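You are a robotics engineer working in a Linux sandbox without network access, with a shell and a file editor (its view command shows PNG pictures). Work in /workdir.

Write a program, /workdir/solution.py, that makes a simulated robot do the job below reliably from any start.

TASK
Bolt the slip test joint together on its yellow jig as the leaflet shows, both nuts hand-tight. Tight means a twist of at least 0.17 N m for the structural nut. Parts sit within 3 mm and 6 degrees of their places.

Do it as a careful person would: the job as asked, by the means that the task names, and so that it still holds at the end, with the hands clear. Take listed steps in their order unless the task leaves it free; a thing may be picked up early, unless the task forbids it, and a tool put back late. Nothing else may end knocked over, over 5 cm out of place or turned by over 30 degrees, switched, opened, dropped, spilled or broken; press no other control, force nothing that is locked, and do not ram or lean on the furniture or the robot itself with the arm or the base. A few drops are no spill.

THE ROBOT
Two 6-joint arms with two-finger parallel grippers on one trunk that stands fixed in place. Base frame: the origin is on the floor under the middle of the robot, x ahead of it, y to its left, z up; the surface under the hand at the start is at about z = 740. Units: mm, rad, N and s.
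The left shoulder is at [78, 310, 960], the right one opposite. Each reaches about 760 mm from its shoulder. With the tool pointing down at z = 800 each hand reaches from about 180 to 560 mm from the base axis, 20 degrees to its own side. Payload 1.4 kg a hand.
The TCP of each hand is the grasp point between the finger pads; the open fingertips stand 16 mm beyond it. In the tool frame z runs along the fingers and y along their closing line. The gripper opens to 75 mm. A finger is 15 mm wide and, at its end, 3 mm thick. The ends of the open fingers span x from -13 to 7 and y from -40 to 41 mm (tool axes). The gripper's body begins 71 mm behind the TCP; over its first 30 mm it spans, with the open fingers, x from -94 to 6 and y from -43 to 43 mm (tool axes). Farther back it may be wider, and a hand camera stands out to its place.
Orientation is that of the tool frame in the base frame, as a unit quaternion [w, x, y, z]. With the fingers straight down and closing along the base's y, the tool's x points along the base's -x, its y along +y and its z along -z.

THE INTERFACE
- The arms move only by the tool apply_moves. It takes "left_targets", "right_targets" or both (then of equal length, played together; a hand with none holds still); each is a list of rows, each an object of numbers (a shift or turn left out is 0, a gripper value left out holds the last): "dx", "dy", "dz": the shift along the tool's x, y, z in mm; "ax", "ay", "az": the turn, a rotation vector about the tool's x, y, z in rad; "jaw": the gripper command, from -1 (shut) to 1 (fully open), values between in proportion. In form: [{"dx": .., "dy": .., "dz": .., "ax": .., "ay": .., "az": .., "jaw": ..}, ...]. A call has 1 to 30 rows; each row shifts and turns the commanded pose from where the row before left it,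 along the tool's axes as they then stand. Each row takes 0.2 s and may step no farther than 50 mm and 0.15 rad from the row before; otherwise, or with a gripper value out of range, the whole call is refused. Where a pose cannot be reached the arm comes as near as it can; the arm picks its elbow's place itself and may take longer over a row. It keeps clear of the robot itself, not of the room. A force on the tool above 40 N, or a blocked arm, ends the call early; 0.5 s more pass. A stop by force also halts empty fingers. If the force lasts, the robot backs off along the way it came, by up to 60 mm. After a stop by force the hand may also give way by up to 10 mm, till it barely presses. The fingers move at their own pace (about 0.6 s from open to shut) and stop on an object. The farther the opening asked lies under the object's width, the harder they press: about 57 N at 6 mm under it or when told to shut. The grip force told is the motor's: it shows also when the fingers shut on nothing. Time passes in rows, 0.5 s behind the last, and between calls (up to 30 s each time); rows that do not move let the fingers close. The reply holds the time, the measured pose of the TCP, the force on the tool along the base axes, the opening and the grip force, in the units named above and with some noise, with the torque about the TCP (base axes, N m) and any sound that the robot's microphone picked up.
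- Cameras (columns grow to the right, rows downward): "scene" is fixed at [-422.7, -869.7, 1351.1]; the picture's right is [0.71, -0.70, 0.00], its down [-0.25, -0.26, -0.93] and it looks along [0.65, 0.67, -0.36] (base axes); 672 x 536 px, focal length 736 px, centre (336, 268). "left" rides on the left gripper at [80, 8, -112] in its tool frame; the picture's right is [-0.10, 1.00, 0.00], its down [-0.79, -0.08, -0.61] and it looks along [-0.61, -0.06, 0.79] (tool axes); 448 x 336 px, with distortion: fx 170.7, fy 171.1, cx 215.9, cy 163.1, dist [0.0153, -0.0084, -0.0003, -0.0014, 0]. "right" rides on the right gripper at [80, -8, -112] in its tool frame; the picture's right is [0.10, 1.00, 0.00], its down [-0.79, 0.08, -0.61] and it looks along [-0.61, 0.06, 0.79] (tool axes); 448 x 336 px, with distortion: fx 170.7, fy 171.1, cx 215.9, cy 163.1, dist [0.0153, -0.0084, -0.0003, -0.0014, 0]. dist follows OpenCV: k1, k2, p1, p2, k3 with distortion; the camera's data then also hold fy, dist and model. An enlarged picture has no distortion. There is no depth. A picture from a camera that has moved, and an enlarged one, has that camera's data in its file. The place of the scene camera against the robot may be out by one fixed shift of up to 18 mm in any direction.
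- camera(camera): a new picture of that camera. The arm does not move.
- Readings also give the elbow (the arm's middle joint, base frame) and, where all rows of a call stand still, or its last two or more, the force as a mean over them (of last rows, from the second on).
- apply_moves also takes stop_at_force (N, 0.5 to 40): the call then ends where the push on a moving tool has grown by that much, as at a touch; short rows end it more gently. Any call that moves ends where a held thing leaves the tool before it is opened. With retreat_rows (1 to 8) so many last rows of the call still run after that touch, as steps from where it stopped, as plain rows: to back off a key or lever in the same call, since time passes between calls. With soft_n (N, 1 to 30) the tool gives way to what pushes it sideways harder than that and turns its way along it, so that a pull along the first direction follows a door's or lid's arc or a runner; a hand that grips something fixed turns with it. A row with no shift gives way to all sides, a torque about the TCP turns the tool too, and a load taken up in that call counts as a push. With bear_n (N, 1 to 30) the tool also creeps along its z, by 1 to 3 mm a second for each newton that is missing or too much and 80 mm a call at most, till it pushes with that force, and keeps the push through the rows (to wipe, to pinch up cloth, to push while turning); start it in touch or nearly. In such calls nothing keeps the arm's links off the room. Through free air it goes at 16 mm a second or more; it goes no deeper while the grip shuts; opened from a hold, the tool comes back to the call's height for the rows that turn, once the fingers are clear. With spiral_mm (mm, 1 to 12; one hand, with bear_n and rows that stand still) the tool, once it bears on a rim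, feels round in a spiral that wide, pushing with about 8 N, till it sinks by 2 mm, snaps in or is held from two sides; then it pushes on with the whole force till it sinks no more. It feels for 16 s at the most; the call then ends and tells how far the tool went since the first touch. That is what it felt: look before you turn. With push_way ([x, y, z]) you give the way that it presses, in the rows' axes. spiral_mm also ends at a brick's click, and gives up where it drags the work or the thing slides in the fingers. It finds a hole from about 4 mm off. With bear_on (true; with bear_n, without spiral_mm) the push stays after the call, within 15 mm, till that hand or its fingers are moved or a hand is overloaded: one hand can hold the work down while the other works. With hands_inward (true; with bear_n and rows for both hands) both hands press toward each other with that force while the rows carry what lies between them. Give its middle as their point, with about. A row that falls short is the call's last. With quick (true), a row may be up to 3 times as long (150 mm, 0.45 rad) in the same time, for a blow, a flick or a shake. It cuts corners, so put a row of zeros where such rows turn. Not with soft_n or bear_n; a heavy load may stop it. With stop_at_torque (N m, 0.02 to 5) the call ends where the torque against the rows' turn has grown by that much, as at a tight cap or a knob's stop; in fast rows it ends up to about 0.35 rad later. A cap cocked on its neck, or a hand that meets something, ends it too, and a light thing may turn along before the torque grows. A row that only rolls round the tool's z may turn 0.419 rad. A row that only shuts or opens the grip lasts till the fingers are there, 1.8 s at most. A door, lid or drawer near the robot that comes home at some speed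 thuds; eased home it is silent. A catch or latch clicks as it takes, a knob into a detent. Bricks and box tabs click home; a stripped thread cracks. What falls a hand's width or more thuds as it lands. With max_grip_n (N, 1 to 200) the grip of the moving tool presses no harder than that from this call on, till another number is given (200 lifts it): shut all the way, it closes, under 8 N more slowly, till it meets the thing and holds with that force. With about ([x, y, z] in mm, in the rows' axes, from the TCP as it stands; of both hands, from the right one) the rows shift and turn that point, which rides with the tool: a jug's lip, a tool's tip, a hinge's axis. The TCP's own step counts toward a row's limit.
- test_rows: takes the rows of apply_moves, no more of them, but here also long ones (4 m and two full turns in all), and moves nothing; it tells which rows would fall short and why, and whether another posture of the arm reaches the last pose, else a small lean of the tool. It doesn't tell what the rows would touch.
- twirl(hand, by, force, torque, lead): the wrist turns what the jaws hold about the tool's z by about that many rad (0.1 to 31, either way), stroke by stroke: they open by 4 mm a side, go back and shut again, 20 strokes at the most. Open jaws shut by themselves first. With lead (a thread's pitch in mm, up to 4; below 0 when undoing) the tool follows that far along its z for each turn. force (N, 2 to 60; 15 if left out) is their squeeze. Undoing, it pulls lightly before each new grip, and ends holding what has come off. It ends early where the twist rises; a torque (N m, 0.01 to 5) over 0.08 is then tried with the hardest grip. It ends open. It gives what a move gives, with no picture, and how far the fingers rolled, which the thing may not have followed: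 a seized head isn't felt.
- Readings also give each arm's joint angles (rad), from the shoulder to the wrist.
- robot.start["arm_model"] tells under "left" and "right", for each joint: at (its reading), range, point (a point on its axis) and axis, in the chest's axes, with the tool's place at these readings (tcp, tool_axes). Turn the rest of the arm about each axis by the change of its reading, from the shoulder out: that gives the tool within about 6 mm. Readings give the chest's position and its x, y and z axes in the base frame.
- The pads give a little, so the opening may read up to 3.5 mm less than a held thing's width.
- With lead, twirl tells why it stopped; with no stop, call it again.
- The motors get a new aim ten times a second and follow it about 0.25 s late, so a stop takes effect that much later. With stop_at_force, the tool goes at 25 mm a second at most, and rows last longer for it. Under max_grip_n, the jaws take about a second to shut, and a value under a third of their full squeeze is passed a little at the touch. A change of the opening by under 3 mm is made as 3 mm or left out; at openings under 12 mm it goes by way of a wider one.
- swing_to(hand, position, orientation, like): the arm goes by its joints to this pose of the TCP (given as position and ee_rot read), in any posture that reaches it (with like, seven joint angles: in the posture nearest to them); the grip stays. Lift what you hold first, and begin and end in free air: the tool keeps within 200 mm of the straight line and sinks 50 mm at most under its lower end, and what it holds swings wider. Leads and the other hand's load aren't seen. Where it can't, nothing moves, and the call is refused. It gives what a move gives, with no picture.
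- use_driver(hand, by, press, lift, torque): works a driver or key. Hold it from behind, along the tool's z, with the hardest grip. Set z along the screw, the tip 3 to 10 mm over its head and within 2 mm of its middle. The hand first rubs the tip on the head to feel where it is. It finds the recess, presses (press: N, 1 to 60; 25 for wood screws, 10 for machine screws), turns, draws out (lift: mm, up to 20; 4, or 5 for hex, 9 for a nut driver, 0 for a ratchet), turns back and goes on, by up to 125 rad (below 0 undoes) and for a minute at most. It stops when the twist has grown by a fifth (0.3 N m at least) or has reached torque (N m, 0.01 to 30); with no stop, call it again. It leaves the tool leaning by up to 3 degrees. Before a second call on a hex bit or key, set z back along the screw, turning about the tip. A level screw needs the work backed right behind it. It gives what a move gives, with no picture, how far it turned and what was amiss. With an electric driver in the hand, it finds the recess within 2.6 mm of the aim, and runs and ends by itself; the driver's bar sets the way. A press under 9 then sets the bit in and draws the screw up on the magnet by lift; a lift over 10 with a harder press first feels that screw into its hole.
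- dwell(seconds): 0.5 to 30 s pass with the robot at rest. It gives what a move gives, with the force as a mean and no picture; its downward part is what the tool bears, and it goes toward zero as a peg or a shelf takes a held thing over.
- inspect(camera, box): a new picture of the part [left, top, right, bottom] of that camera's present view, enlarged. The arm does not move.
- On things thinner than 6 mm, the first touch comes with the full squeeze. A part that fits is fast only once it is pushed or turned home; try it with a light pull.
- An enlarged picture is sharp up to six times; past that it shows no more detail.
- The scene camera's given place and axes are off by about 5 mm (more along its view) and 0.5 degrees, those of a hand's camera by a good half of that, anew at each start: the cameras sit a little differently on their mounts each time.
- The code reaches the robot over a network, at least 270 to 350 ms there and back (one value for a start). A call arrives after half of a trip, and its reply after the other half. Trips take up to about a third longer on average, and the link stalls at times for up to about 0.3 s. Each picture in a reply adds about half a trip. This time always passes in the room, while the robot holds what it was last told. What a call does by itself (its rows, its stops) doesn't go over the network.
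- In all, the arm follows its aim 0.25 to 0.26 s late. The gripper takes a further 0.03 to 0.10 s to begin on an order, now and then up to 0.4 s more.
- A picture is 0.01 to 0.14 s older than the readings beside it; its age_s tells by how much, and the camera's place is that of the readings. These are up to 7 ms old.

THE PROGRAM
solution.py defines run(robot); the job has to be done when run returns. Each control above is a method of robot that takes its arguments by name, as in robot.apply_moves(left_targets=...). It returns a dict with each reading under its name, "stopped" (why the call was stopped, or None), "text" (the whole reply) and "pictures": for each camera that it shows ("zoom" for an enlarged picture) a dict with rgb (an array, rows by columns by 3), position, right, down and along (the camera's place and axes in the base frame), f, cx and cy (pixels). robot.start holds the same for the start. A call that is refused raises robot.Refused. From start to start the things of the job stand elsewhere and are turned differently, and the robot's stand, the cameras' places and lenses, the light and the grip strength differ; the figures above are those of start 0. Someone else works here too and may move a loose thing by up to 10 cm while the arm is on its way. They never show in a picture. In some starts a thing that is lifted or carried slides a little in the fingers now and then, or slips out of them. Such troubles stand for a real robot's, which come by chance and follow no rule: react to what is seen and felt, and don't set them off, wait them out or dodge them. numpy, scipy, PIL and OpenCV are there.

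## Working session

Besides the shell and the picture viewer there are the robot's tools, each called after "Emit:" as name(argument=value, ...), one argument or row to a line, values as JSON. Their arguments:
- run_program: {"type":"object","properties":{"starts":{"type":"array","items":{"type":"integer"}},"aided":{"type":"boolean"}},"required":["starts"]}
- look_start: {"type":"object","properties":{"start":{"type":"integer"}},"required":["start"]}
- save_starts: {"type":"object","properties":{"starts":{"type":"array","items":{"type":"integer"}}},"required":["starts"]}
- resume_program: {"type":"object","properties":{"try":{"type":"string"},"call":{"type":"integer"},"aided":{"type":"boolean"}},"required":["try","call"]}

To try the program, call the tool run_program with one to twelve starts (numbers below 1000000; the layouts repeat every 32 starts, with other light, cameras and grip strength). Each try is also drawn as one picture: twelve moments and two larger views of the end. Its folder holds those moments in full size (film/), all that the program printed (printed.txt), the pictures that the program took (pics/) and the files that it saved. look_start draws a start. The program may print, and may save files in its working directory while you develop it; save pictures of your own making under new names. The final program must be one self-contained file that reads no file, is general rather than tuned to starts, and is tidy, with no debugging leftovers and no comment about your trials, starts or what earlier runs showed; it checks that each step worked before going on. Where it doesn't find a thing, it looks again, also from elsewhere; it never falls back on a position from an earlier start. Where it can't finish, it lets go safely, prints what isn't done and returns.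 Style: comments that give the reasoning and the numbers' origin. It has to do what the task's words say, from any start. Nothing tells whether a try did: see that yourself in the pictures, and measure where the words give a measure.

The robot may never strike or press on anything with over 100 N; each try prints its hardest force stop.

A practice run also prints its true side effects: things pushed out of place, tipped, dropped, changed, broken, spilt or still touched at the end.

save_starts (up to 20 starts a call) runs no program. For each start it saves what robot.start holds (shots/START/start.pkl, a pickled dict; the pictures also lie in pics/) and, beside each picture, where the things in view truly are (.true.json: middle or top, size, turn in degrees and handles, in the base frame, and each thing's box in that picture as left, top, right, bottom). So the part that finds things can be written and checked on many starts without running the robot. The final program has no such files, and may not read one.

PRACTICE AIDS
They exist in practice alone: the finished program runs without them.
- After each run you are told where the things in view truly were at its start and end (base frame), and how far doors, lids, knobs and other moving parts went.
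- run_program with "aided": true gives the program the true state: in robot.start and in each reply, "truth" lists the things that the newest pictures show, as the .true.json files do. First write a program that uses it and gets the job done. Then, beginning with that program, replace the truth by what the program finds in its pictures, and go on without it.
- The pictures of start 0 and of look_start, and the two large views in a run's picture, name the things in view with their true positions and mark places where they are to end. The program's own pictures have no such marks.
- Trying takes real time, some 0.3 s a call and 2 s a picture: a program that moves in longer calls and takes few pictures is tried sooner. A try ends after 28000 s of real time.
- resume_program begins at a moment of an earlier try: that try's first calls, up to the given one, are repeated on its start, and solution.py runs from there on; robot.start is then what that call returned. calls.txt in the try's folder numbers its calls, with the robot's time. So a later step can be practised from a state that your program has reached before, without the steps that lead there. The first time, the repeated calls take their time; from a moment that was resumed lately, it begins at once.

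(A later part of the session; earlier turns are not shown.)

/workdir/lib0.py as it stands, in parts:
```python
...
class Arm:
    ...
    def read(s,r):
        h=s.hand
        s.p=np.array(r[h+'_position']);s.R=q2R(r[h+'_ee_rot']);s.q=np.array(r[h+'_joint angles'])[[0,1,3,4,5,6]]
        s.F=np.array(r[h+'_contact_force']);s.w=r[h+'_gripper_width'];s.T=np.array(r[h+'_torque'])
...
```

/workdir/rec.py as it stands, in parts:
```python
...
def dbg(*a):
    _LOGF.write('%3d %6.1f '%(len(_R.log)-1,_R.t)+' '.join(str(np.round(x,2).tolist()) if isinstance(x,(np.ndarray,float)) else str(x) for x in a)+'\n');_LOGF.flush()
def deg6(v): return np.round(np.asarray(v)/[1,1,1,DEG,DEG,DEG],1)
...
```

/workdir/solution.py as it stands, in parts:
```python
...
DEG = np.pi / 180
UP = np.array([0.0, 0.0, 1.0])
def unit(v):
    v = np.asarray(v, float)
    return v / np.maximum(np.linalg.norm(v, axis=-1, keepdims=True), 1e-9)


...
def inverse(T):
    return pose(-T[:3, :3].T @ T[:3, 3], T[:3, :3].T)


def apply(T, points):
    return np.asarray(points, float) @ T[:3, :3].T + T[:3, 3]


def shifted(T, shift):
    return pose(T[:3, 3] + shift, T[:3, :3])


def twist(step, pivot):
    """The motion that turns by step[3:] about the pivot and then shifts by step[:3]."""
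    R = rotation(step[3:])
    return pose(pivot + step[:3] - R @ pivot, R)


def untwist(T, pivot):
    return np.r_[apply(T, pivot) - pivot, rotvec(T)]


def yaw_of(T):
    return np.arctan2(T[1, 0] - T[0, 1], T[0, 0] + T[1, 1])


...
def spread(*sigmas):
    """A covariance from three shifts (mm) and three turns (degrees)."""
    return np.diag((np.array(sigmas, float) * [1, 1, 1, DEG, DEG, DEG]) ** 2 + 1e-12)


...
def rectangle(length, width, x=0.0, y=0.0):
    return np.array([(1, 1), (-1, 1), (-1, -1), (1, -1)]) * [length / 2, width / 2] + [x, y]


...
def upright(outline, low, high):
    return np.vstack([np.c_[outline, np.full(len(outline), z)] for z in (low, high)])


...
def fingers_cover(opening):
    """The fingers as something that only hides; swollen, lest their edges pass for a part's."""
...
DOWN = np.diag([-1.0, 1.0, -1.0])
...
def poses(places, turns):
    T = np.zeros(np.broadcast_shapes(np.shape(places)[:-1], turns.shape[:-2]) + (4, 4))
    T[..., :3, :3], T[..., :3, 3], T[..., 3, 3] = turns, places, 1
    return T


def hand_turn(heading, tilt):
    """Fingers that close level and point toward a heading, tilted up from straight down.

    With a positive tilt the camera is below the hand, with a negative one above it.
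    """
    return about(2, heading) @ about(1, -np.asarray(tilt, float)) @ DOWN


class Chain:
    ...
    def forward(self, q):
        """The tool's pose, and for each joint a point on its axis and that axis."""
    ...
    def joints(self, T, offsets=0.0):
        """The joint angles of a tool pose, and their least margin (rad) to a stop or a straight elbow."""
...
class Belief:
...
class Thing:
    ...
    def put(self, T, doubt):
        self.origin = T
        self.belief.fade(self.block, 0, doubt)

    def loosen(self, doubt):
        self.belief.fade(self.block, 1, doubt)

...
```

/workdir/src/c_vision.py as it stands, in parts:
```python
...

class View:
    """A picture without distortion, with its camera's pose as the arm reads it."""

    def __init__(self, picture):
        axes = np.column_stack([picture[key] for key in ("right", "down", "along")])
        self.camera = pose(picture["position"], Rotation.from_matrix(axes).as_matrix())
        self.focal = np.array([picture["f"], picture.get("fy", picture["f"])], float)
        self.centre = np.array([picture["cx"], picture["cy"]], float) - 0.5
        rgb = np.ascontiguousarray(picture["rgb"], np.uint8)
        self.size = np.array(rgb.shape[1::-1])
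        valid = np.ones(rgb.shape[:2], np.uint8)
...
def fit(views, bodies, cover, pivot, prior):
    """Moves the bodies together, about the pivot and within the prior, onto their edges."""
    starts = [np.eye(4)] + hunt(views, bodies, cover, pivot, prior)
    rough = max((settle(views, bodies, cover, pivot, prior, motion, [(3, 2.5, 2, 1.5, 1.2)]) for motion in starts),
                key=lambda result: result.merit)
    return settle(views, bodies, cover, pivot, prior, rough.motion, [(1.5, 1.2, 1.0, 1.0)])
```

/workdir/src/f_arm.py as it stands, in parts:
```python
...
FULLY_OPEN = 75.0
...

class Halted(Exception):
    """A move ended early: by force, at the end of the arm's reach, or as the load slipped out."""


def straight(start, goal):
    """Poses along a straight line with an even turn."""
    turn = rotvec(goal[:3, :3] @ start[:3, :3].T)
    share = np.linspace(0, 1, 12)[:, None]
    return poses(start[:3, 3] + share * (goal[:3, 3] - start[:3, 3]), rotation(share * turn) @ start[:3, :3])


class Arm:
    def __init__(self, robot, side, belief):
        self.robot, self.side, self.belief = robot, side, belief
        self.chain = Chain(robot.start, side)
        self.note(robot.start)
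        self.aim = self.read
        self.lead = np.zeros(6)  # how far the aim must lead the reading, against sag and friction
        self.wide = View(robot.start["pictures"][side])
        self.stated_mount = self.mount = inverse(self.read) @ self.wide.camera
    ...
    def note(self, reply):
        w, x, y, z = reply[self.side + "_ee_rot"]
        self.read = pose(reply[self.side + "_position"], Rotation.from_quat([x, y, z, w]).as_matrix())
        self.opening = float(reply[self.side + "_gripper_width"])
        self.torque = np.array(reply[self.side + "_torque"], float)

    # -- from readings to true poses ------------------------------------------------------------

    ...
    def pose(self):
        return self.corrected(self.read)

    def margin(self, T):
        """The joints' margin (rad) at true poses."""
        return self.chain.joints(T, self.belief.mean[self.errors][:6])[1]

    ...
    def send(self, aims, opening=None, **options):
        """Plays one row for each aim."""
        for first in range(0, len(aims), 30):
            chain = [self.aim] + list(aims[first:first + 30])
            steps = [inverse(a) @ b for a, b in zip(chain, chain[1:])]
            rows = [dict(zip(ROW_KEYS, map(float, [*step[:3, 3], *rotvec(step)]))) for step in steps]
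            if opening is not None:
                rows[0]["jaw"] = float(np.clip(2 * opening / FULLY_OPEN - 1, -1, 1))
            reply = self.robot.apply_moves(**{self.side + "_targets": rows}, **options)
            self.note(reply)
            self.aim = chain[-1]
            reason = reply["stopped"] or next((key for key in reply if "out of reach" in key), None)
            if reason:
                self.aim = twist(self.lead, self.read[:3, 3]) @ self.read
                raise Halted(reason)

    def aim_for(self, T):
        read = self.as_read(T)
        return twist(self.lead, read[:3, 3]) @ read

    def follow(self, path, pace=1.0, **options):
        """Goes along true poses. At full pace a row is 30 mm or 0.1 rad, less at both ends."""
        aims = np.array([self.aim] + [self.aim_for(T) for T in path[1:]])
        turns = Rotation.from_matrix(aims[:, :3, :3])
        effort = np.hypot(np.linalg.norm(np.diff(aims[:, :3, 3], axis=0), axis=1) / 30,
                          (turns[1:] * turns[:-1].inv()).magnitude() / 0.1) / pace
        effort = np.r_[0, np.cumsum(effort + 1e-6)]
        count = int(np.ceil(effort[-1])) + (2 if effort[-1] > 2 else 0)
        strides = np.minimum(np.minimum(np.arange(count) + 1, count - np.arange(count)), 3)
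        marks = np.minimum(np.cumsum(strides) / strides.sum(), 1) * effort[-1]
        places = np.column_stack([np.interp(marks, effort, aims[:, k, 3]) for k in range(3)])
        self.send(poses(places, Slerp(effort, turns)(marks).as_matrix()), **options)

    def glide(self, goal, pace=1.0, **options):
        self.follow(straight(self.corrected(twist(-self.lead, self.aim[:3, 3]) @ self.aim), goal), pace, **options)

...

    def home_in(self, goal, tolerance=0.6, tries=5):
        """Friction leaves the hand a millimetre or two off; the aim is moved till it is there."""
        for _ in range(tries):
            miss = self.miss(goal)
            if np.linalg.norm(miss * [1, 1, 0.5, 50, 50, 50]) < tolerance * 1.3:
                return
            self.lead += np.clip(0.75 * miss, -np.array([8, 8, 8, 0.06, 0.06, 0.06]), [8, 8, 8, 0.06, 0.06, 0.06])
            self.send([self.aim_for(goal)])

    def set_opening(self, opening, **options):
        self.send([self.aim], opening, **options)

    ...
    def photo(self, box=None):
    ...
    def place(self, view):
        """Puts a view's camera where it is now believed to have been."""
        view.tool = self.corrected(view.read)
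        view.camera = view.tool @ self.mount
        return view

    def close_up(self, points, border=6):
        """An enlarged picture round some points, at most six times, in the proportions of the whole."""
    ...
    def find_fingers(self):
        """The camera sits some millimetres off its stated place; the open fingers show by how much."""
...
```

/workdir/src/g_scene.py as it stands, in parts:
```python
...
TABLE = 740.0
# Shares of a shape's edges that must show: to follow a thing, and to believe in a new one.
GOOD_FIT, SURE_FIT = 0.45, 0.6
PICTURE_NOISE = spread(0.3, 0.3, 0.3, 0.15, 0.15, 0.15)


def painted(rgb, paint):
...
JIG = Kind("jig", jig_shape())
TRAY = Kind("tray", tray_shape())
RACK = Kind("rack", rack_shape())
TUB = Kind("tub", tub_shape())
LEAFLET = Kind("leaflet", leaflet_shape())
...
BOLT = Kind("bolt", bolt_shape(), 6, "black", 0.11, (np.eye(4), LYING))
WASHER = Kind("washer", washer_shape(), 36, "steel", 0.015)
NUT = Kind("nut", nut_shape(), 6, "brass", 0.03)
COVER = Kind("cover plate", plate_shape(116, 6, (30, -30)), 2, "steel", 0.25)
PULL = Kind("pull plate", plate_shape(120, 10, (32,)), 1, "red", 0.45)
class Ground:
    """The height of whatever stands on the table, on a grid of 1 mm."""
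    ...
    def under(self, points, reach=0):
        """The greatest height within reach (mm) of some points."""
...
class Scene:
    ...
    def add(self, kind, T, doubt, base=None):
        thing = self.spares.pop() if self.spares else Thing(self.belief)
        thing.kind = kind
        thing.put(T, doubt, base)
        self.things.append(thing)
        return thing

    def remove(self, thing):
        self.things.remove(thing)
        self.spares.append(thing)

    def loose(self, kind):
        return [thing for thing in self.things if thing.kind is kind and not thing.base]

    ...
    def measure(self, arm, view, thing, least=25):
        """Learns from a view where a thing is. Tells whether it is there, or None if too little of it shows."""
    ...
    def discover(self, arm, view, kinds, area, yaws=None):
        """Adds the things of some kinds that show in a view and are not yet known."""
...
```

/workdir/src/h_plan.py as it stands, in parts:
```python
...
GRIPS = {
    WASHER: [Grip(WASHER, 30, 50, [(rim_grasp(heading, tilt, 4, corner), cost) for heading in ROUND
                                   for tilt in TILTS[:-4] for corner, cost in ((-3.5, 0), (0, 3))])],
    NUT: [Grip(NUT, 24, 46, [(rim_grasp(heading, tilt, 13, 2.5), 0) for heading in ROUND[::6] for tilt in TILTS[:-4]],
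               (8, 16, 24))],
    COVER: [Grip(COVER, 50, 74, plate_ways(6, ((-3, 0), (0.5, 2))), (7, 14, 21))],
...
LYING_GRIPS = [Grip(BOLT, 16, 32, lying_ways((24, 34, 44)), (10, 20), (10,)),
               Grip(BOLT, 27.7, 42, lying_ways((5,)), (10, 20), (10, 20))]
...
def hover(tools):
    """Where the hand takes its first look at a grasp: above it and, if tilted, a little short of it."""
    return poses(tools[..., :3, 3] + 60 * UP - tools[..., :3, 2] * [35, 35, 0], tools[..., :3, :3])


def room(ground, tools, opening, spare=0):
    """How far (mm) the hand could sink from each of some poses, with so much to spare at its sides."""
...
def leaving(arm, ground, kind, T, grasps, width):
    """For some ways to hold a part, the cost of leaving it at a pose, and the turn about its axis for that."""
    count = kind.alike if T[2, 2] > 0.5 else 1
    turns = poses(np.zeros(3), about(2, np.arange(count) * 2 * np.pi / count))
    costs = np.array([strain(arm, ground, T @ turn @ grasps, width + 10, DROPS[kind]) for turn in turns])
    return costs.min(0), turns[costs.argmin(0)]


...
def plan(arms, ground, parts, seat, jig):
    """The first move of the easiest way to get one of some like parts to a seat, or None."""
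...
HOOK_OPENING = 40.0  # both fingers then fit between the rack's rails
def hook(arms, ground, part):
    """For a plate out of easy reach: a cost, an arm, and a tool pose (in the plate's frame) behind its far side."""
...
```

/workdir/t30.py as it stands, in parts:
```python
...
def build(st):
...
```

```bash
cd /workdir
python - <<'E'
p='/workdir/src/f_arm.py';s=open(p).read()
a=s.index('    def home_in(');b=s.index('    def set_opening')
s=s[:a]+'''    def trim(self, goal):
        """Friction and sag leave the hand some millimetres off; from now on the aim makes up for that."""
        miss = self.miss(goal)
        self.lead += np.clip(0.75 * miss, -LONGEST_TRIM, LONGEST_TRIM)
        return miss

    def home_in(self, goal, tolerance=0.7, tries=4):
        for _ in range(tries):
            if size_of(self.miss(goal)) < tolerance:
                return
            dbg("     home", deg6(self.miss(goal)), "lead", deg6(self.lead))  #dbg
            self.trim(goal)
            self.send([self.aim_for(goal)])

'''+s[b:]
s=s.replace('''

class Halted''','''LONGEST_TRIM = np.array([10, 10, 10, 0.06, 0.06, 0.06])


class Halted''',1)
s=s.replace('''class Arm:''','''def size_of(miss):
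    """A twist in mm: its turn as at 30 mm from the TCP, and its height, which matters less, by half."""
    return np.linalg.norm(miss * [1, 1, 0.5, 30, 30, 30])


class Arm:''')
s=s.replace('''    def follow(self, path, pace=1.0, **options):''','''    def follow(self, path, pace=1.0, opening=None, **options):''')
s=s.replace("Slerp(effort, turns)(marks).as_matrix()), **options)","Slerp(effort, turns)(marks).as_matrix()), opening, **options)")
s=s.replace('''        self.torque = np.array(reply[self.side + "_torque"], float)
''','''        self.torque = np.array(reply[self.side + "_torque"], float)
        self.force = np.array(reply[self.side + "_contact_force"], float)
''')
s=s.replace('''            if reason:
''','''            if reason:
                dbg("  HALTED", reason, self.force)  #dbg
''')
s+='''
    def find_held(self, view, cover):
        """Fits the held part. The pads fix it along their closing line, but it may slide and swing between them."""
        tool = self.place(view).tool
        turn = block_diag(tool[:3, :3], tool[:3, :3])
        spin = np.r_[0, 0, 0, (tool @ self.in_hand)[:3, 2]] * (6 * DEG if self.held.alike == 6 else 0)
        cover = cover + [(fingers_cover(self.opening), tool)]
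        for doubt in (spread(2, 0.7, 2, 1.5, 4, 1.5), spread(6, 1, 6, 4, 14, 4)):
            result = fit([view], [(self.held.shape, tool @ self.in_hand)], cover, apply(tool, [0, 0, 10]),
                         turn @ doubt @ turn.T + np.outer(spin, spin))
            dbg("   held q", result.quality, "n", result.count, deg6(untwist(inverse(tool) @ result.motion @ tool, np.array([0, 0, 10.]))))  #dbg
            if result.quality > GOOD_FIT:
                self.in_hand = inverse(tool) @ result.motion @ tool @ self.in_hand
                return True
        return False
'''
open(p,'w').write(s)
p='/workdir/src/g_scene.py';s=open(p).read()
s=s.replace('''# Shares of a shape's edges that must show: to follow a thing, and to believe in a new one.
GOOD_FIT, SURE_FIT = 0.45, 0.6
''','')
open(p,'w').write(s)
p='/workdir/src/c_vision.py';s=open(p).read()
s=s.replace('''

class View:''','''# Shares of a shape's edges that must show: to follow a thing, and to believe in a new one.
GOOD_FIT, SURE_FIT = 0.45, 0.6


class View:''',1)
open(p,'w').write(s)
E
cat > src/i_work.py <<'E'

# ---------------------------------------------------------------------------
# Moving about, looking for things, and carrying them.
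# ---------------------------------------------------------------------------

NEEDED = {BOLT: 2, WASHER: 4, COVER: 2, PULL: 2, NUT: 2}
REACHABLE = (240, 840, -600, 600)
# The upper half of a hand camera's picture, which the fingers leave free, in two enlargements.
TILES = ((18, 1, 218, 151), (214, 1, 414, 151))
SQUARE = np.arange(-25, 26, 5) * DEG  # the fixtures stand roughly square to the table


class Setback(Exception):
    """A step didn't work out, and the job goes on from a new look at things."""


def round_about(place, reach):
    return place[0] - reach, place[0] + reach, place[1] - reach, place[1] + reach


class Worker:
    def __init__(self, robot):
        belief = Belief()
        self.scene = Scene(belief)
        self.arms = self.right, self.left = [Arm(robot, side, belief) for side in ("right", "left")]
        self.out = None  # the arm that is over the table; the other one waits aside
        self.checked = []

    def ground(self):
        return Ground(self.scene.things)

    # -- moving about ---------------------------------------------------------------------------

    def travel(self, arm, goal, opening=None):
        """Goes by the joints, on the lowest arch that clears everything."""
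        if self.out not in (None, arm):
            self.park()
        self.out = arm
        ground = self.ground()
        share = np.linspace(0, 1, 40)[:, None]
        start, end = (arm.chain.joints(T)[0] for T in (arm.pose, goal))
        direct = arm.chain.forward(start + share * (end - start))[0]
        inward = unit((arm.chain.base - direct[:, :3, 3]) * [1, 1, 0])
        ends = [np.linalg.norm(direct[:, :3, 3] - direct[k, :3, 3], axis=1) for k in (0, -1)]
        options = []
        for up, back in ((0, 0), (20, 10), (45, 25), (40, 70), (80, 50), (120, 90)):
            path = poses(direct[:, :3, 3] + np.sin(np.pi * share) ** 0.6 * (up * UP + back * inward), direct[:, :3, :3])
            free = room(ground, path, max(arm.opening, opening or 0), 6)
            if arm.held:
                load = apply(arm.in_hand, arm.held.corners) @ path[:, :3, :3].transpose(0, 2, 1) + path[:, None, :3, 3]
                free = np.minimum(free, (load[..., 2] - ground.under(load, 14)).min(1))
            # Near its ends the way can't be roomier than they are.
            wanted = np.minimum(22, np.minimum(free[0] + 0.2 * ends[0], free[-1] + 0.2 * ends[1]) - 4)
            options.append((max((wanted - free).max(), 0) + 100 * (arm.margin(path)[2:-2].min() < 0.08), path))
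        dbg(" travel", arm.side, goal[:3, 3], [round(float(o[0])) for o in options])  #dbg
        arm.follow(min(options, key=lambda option: option[0])[1], opening=opening)
        arm.trim(goal)

    def park(self):
        arm = self.out
        if arm:
            self.travel(arm, pose([270, np.sign(arm.chain.base[1]) * 450, 1000], DOWN), FULLY_OPEN)
            self.out = None

    # -- looking --------------------------------------------------------------------------------

    def take_bearings(self, arm):
        """A whole picture of the fixtures tells how the hand truly stands in this posture."""
        view = arm.photo()
        for fixture in self.scene.fixtures():
            if fixture.kind not in (TUB, LEAFLET):
                self.scene.measure(arm, view, fixture, 120)
        return view

    def overlook(self, x, y, arm=None):
        """Takes a hand to where its camera has a place on the table in the upper half of its picture."""
        arm = arm or (self.right if y < 0 else self.left)
        out, tilt = (np.interp(x, (300, 490, 700), values) for values in ((290, 400, 470), (-8, 13, 35)))
        self.travel(arm, pose([out, y, 950], hand_turn(0, tilt * DEG)), FULLY_OPEN)
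        if arm not in self.checked and arm.find_fingers():
            self.checked.append(arm)
            dbg("fingers", (arm.mount - arm.stated_mount)[:3, 3])  #dbg
        return arm, self.take_bearings(arm)

    def missing(self):
        return [kind for kind, count in NEEDED.items() if sum(t.kind is kind for t in self.scene.things) < count]

    def scan(self, arm, kinds):
        for box in TILES:
            wanted = [kind for kind in kinds if kind in self.missing()]
            if wanted:
                view = arm.photo(box)
                for fixture in self.scene.fixtures():
                    if fixture.kind in (JIG, TRAY):
                        self.scene.measure(arm, view, fixture, 150)
                self.scene.discover(arm, view, wanted, REACHABLE)

    def find_fixture(self, arm, view, kind, area):
        if not self.scene.loose(kind):
            self.scene.discover(arm, view, [kind], area, SQUARE)
        return next(iter(self.scene.loose(kind)), None)

    def survey(self):
        """The jig is in the middle, bolts, washers and nuts are to its right, and the plates to its left."""
        for x, y in ((490, -100), (490, 100), (650, -100), (650, 100)):
            arm, view = self.overlook(x, y)
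            self.jig = self.find_fixture(arm, view, JIG, (370, 730, -270, 270))
            if self.jig:
                break
        else:
            raise Setback("the jig is not to be seen")
        middle = self.jig.pose[1, 3]
        for x, y, side, fixtures, kinds in (
                (490, -260, self.right, (TRAY, TUB), (BOLT, WASHER, NUT)),
                (700, -260, self.right, (TRAY, TUB), (BOLT, WASHER, NUT)),
                (700, -30, self.right, (LEAFLET,), (BOLT, WASHER, NUT)),
                (490, 260, self.left, (RACK,), (COVER, PULL, BOLT)),
                (700, 260, self.left, (RACK, LEAFLET), (COVER, PULL, BOLT))):
            arm, view = self.overlook(x, middle + y, side)
            for kind in fixtures:
                offset = {TRAY: (0, -260), TUB: (50, -490), RACK: (0, 270), LEAFLET: (180, 0)}[kind]
                self.find_fixture(arm, view, kind, round_about(self.jig.pose[:2, 3] + offset, 135))
            self.scan(arm, kinds)
        self.search(self.missing())

    def search(self, kinds, near=None):
        """Looks for missing parts from one place after another, beginning near a given one."""
        middle = self.jig.pose[1, 3]
        places = [(x, middle + y) for y in (-330, -170, 0, 170, 330) for x in (330, 560, 720)]
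        if near is not None:
            places = [near[:2]] + sorted(places, key=lambda place: np.linalg.norm(place - near[:2]))
        for x, y in places:
            if not set(kinds) & set(self.missing()):
                return
            self.scan(self.overlook(x, float(np.clip(y, -480, 480)))[0], kinds)

    def sight(self, arm, part):
        """A close look at one loose part."""
        view = arm.close_up(part.corners, 9)
        if self.scene.measure(arm, view, part):
            return True
        part.loosen(spread(6, 6, 2, 1, 1, 8))
        return bool(self.scene.measure(arm, view, part))

    def lose(self, part):
        self.last_seen = part.middle
        self.scene.remove(part)
        raise Setback(f"a {part.kind.name} isn't where it was")

    # -- carrying -------------------------------------------------------------------------------

    def close_in(self, arm, part, tool, opening):
        """Brings the open hand to a pose at a part, which is given as a function of where that is seen."""
        planned = part.pose
        self.travel(arm, hover(tool()), opening)
        self.take_bearings(arm)
        if not self.sight(arm, part):
            self.lose(part)
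        if np.abs(apply(part.pose - planned, part.kind.corners)).max() > 10:
            raise Setback(f"the {part.kind.name} lies otherwise than thought")
        for height, pace in ((15, 0.6), (0, 0.25)):
            arm.glide(shifted(tool(), height * UP), pace)
            for _ in range(3):
                if not self.sight(arm, part):
                    arm.glide(hover(arm.pose), 0.6)
                    self.lose(part)
                goal = shifted(tool(), height * UP)
                dbg("  at", height, "miss", deg6(arm.miss(goal)), "F", arm.force)  #dbg
                if not height and arm.miss(goal)[2] < -6:
                    arm.glide(hover(arm.pose), 0.6)
                    raise Setback("the fingers came down on something")
                if size_of(arm.miss(goal)) < (1.8 if height else 1.1):
                    break
                arm.home_in(goal, tries=2)

    def take(self, move):
        arm, part, grip = move.arm, move.part, move.grip
        dbg("take", part.kind.name, part.middle, arm.side, "cost", float(move.cost), "ht", ht(move.tool), "skew", move.skew / DEG, "stop" if move.stop is not None else "")  #dbg
        self.close_in(arm, part, lambda: move.tool, grip.opening)
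        lying = part.pose
        arm.set_opening(0)
        dbg("  shut", arm.opening, deg6(arm.miss(move.tool)))  #dbg
        if not grip.width - 5 < arm.opening < grip.width + 1.5:
            arm.set_opening(grip.opening)
            arm.glide(hover(arm.pose), 0.6)
            part.loosen(spread(4, 4, 0.5, 0.5, 0.5, 8))
            raise Setback(f"the fingers didn't close on the {part.kind.name}")
        arm.held, arm.in_hand = part.kind, inverse(move.grasp)
        self.scene.remove(part)
        arm.glide(shifted(arm.pose, 15 * UP), 0.3)
        arm.glide(hover(lying @ move.grasp), 0.6)
        arm.trim(hover(lying @ move.grasp))
        self.watch(arm, grip)

    def watch(self, arm, grip, things=()):
        """One close look at the held part, and at the things that it is to go on."""
        if arm.opening < grip.width - 6:
            self.last_seen, arm.held = arm.pose[:3, 3], None
            raise Setback("the part has slipped out of the fingers")
        points = [apply(arm.pose @ arm.in_hand, arm.held.corners)] + [t.corners for t in things if t.kind.paint]
        if things and len(points) == 1:
            points.append(apply(self.jig.pose, upright(rectangle(50, 110), 15, 25)))
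        view = arm.close_up(np.vstack(points), 8)
        if not arm.find_held(view, [thing.body for thing in self.scene.things]):
            dbg("  HELD NOT SEEN")  #dbg
        return [self.scene.measure(arm, view, thing, 40) for thing in things]

    def line_up(self, arm, grip, goal, things, tolerance):
        for _ in range(5):
            self.watch(arm, grip, things)
            dbg("  line up miss", deg6(arm.miss(goal())), "F", arm.force)  #dbg
            if size_of(arm.miss(goal())) < tolerance:
                return
            arm.home_in(goal(), 0.7 * tolerance, 3)

    def let_go(self, arm, grip):
        arm.set_opening(min(grip.width + 12, FULLY_OPEN))
        arm.held = None
        start = arm.pose
        arm.lead = untwist(arm.aim @ inverse(arm.read), arm.read[:3, 3])
        arm.follow(np.concatenate([straight(start, shifted(start, 20 * UP)), straight(shifted(start, 20 * UP), hover(start))]), 0.5)

    def set_down(self, arm, grip, stop):
        """Puts the held part on the mat, to be taken anew."""
        kind = arm.held
        def goal(height):
            return shifted(stop @ inverse(arm.in_hand), height * UP)
        self.travel(arm, hover(goal(0)))
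        self.take_bearings(arm)
        arm.glide(goal(10), 0.6)
        self.line_up(arm, grip, lambda: goal(10), (), 2.5)
        arm.glide(goal(max(-2, -room(self.ground(), goal(0)[None], grip.width + 10)[0])), 0.2)
        self.let_go(arm, grip)
        part = self.scene.add(kind, stop, spread(3, 3, 0.7, 0.3, 0.3, 5))
        if not self.sight(arm, part):
            self.lose(part)

    def slide_nearer(self, part):
        """Hooks the fingers behind a plate, and draws it toward the robot as far as the way is free."""
        cost, arm, tool = hook(self.arms, self.ground(), part)
        toward = -part.pose[:3, 0] * np.sign(part.pose[0, 0])
        others = Ground([thing for thing in self.scene.things if thing is not part])
        near_side = apply(part.pose, np.mgrid[:1, -60:61:5, :1].reshape(3, -1).T) + 25 * toward
        ways = np.arange(0, 151, 5)
        blocked = others.under(near_side + ways[:, None, None] * toward, 2).max(1) > part.pose[2, 3] + 2
        way = min(ways[blocked], default=150) - 15
        dbg("slide", part.middle, "cost", float(cost), ht(part.pose @ tool), way)  #dbg
        if not np.isfinite(cost) or way < 30:
            return False
        self.close_in(arm, part, lambda: part.pose @ tool, HOOK_OPENING)
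        end = shifted(part.pose @ tool, (way + 5) * toward)
        part.put(shifted(part.pose, way * toward), spread(7, 4, 0.5, 0.3, 0.3, 4))
        arm.glide(end, 0.25)
        dbg("  slid miss", deg6(arm.miss(end)), "F", arm.force)  #dbg
        arm.glide(shifted(end, 18 * UP - 6 * toward), 0.4)
        arm.glide(hover(end), 0.6)
        if not self.sight(arm, part):
            self.lose(part)
        return True
E
cat > src/j_job.py <<'E'

# ---------------------------------------------------------------------------
# The job, as the leaflet has it.
# ---------------------------------------------------------------------------

POCKET_TOP, BOLT_TOP, PITCH = 23.2, 70.3, 2.0


class Seat:
    """A part's place on the jig: y along it, the height of the part's underside, and its turn."""

    def __init__(self, kind, y, z, yaw=0.0):
        self.kind, self.y, self.z = kind, y, z
        self.pose = pose([0, y, z], yaw)
        self.rise = (POCKET_TOP if kind is BOLT else BOLT_TOP) - z  # over the seat, the part is free


SEATS = [Seat(BOLT, 30, 15), Seat(BOLT, -30, 15), Seat(WASHER, 30, 25), Seat(WASHER, -30, 25), Seat(COVER, 0, 29),
         Seat(PULL, 62, 35, np.pi), Seat(PULL, -62, 35), Seat(COVER, 0, 45),
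         Seat(WASHER, 30, 51), Seat(WASHER, -30, 51), Seat(NUT, 30, 55), Seat(NUT, -30, 55)]


class Job(Worker):
    def __init__(self, robot):
        super().__init__(robot)
        self.fitted = {}
        self.last_seen = None

    def bolts(self, seat):
        """The bolts that a part goes over."""
        return [thing for other, thing in self.fitted.items()
                if other.kind is BOLT and seat.kind is not BOLT and other.y * seat.y >= 0]

    def target(self, seat):
        T = self.jig.pose @ seat.pose
        if seat.kind in (WASHER, NUT):
            T[:2, 3] = apply(self.bolts(seat)[0].pose, [0, 0, 50])[:2]
        return T

    def fetch(self, seat):
        """Gets a part into a hand that can bring it to its seat."""
        kind = seat.kind
        for _ in range(5):
            if not self.scene.loose(kind):
                self.search([kind], self.last_seen)
            parts = self.scene.loose(kind)
            if not parts:
                raise Setback(f"no {kind.name} is to be seen")
            move = plan(self.arms, self.ground(), parts, self.target(seat), self.jig)
            if kind in (COVER, PULL) and (move is None or move.cost > 6):
                nearest = min(parts, key=lambda part: part.middle[0])
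                if nearest.middle[0] > 600 and self.slide_nearer(nearest):
                    continue
            if move is None:
                raise Setback(f"no {kind.name} is within reach")
            self.take(move)
            if move.stop is None:
                return move.arm, move.grip
            self.set_down(move.arm, move.grip, move.stop)
        raise Setback(f"no hold on a {kind.name} would do")

    def offer(self, arm, grip, seat):
        """Lines the held part up just over its pocket or bolts. Returns its tool pose by height over the seat."""
        cost, turn = leaving(arm, self.ground(), seat.kind, self.target(seat), inverse(arm.in_hand)[None], grip.width)

        def goal(height):
            return shifted(self.target(seat) @ turn[0] @ inverse(arm.in_hand), height * UP)

        dbg("offer", seat.kind.name, seat.y, "cost", float(cost[0]), "ht", ht(goal(0)), "margin", arm.margin(goal(seat.rise)))  #dbg
        things = [self.jig] + self.bolts(seat)
        for bolt in things[1:]:
            bolt.loosen(spread(0.3, 0.3, 0.1, 0.3, 0.3, 1))
        self.travel(arm, goal(seat.rise + 30))
        self.take_bearings(arm)
        self.watch(arm, grip, things)
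        arm.glide(goal(seat.rise + 6), 0.5)
        self.line_up(arm, grip, lambda: goal(seat.rise + 6), things, 0.9)
        return goal, things

    def lower(self, arm, grip, seat):
        goal, things = self.offer(arm, grip, seat)
        for _ in range(4):
            drop = max(-1, -room(self.ground(), goal(0)[None], grip.width + 12)[0] + 0.5)
            for height in sorted({max(seat.rise - 8, drop), drop}, reverse=True):
                arm.glide(goal(height), 0.2)
                self.watch(arm, grip, things)
                miss = arm.miss(goal(height))
                dbg("  lowered to", float(height), "miss", deg6(miss), "F", arm.force)  #dbg
                if miss[2] < -4.5 or np.linalg.norm(miss[3:5]) > 7 * DEG:
                    break
            else:
                return arm.pose @ arm.in_hand
            arm.glide(shifted(arm.pose, (seat.rise + 6 - height + miss[2]) * UP), 0.3)
            self.line_up(arm, grip, lambda: goal(seat.rise + 6), things, 0.7)
        raise Setback(f"the {seat.kind.name} doesn't go down")

    def confirm(self, arm, seat, T):
        """Looks whether a part that was let go near a pose lies on its seat."""
        target = self.target(seat)
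        if seat.kind.alike > 1:
            period = 2 * np.pi / seat.kind.alike
            target = target @ pose(turn=period * np.round(yaw_of(inverse(target) @ T) / period))
        part = self.scene.add(seat.kind, target, spread(1, 1, 2, 2, 2, 3), self.jig)
        view = arm.close_up(np.vstack([part.corners] + [bolt.corners for bolt in self.bolts(seat)]), 14)
        for thing in [self.jig] + self.bolts(seat):
            self.scene.measure(arm, view, thing, 60)
        seen = self.scene.measure(arm, view, part)
        off = untwist(part.pose @ inverse(target), target[:3, 3])
        dbg("confirm", seat.kind.name, seat.y, seen, deg6(off))  #dbg
        part.put(twist(off * [1, 1, 0, 0, 0, 1], target[:3, 3]) @ target, spread(0.4, 0.4, 0.2, 0.2, 0.2, 1.5), self.jig)
        self.fitted[seat] = part

    def fit_part(self, seat):
        arm, grip = self.fetch(seat)
        if seat.kind is NUT:
            return self.start_nut(arm, grip, seat)
        T = self.lower(arm, grip, seat)
        self.let_go(arm, grip)
        self.confirm(arm, seat, T)

    def work(self):
        self.survey()
        for seat in SEATS:
            checkpoint(self)  #dbg
            if seat.kind is NUT: return  #dbg
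            for _ in range(4):
                try:
                    self.fit_part(seat)
                    break
                except Setback as setback:
                    dbg("SETBACK", setback)  #dbg
                    if any(arm.held for arm in self.arms):
                        raise
            else:
                raise Setback("too many")


def run(robot):
    job = Job(robot)
    try:
        job.work()
    except (Setback, Halted) as reason:
        print("Not done:", reason)
E
cat >> rec.py <<'E'
def ht(T): return '%d/%d'%(np.degrees(np.arctan2(-T[0,1],T[1,1])),-np.degrees(np.arcsin(T[2,0])))
_KINDS={k.name:k for k in (JIG,TRAY,RACK,TUB,LEAFLET,BOLT,WASHER,NUT,COVER,PULL)}
def checkpoint(job):
    S=job.scene;al=S.things+S.spares;ix=lambda t:None if t is None else al.index(t)
    d=dict(mean=S.belief.mean,cov=np.float64(S.belief.covariance),n=len(S.things),things=[(t.kind.name,t.block,t.origin,ix(t.base)) for t in al],
           fitted={SEATS.index(s):ix(t) for s,t in job.fitted.items()},out=job.out and job.out.side,jig=ix(job.jig),
           arms=[{k:v for k,v in a.__dict__.items() if k not in('robot','belief','chain','wide','held')} for a in job.arms],start=_R.log[0][2])
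    n=len(_R.log)-1;dbg('CHECKPOINT',len(job.fitted))
    if len(job.fitted) in (0,5,10): _pk.dump(d,open('ck%d.pkl'%len(job.fitted),'wb'))
E
python build.py rec.py && (OMP_NUM_THREADS=1 python - <<'E'
import time;t=time.time();exec(open('/workdir/solution.py').read());print(time.time()-t,[(k.name,[len(g.tools) for g in v]) for k,v in GRIPS.items()],[len(g.tools) for g in LYING_GRIPS])
E
)
```

```text
1849 lines
1.0533978939056396 [('washer', [936]), ('nut', [78]), ('cover plate', [340]), ('pull plate', [340]), ('bolt', [1836])] [426, 180]
```

```bash
cd /workdir; ls; wc -l src/*.py rec.py
```

```text
__pycache__
build.py
cal.py
dev.py
err.pkl
fing.pkl
lib0.py
meas.py
mont.py
off.py
pics
rec.py
runs
shots
solution.py
src
start0
t1.py
t10.py
t11.py
t12.py
t2.py
t20.py
t21.py
t22.py
t23.py
t24.py
t25.py
t26.py
t27.py
t28.py
t29.py
t3.py
t30.py
t31.py
t4.py
t5.py
t6.py
t7.py
t8.py
t9.py
truth.py
v
x_survey.py
  244 src/a_geom.py
  129 src/b_parts.py
  241 src/c_vision.py
   84 src/d_kin.py
   76 src/e_belief.py
  210 src/f_arm.py
  214 src/g_scene.py
  212 src/h_plan.py
  259 src/i_work.py
  143 src/j_job.py
   35 rec.py
 1847 total
```

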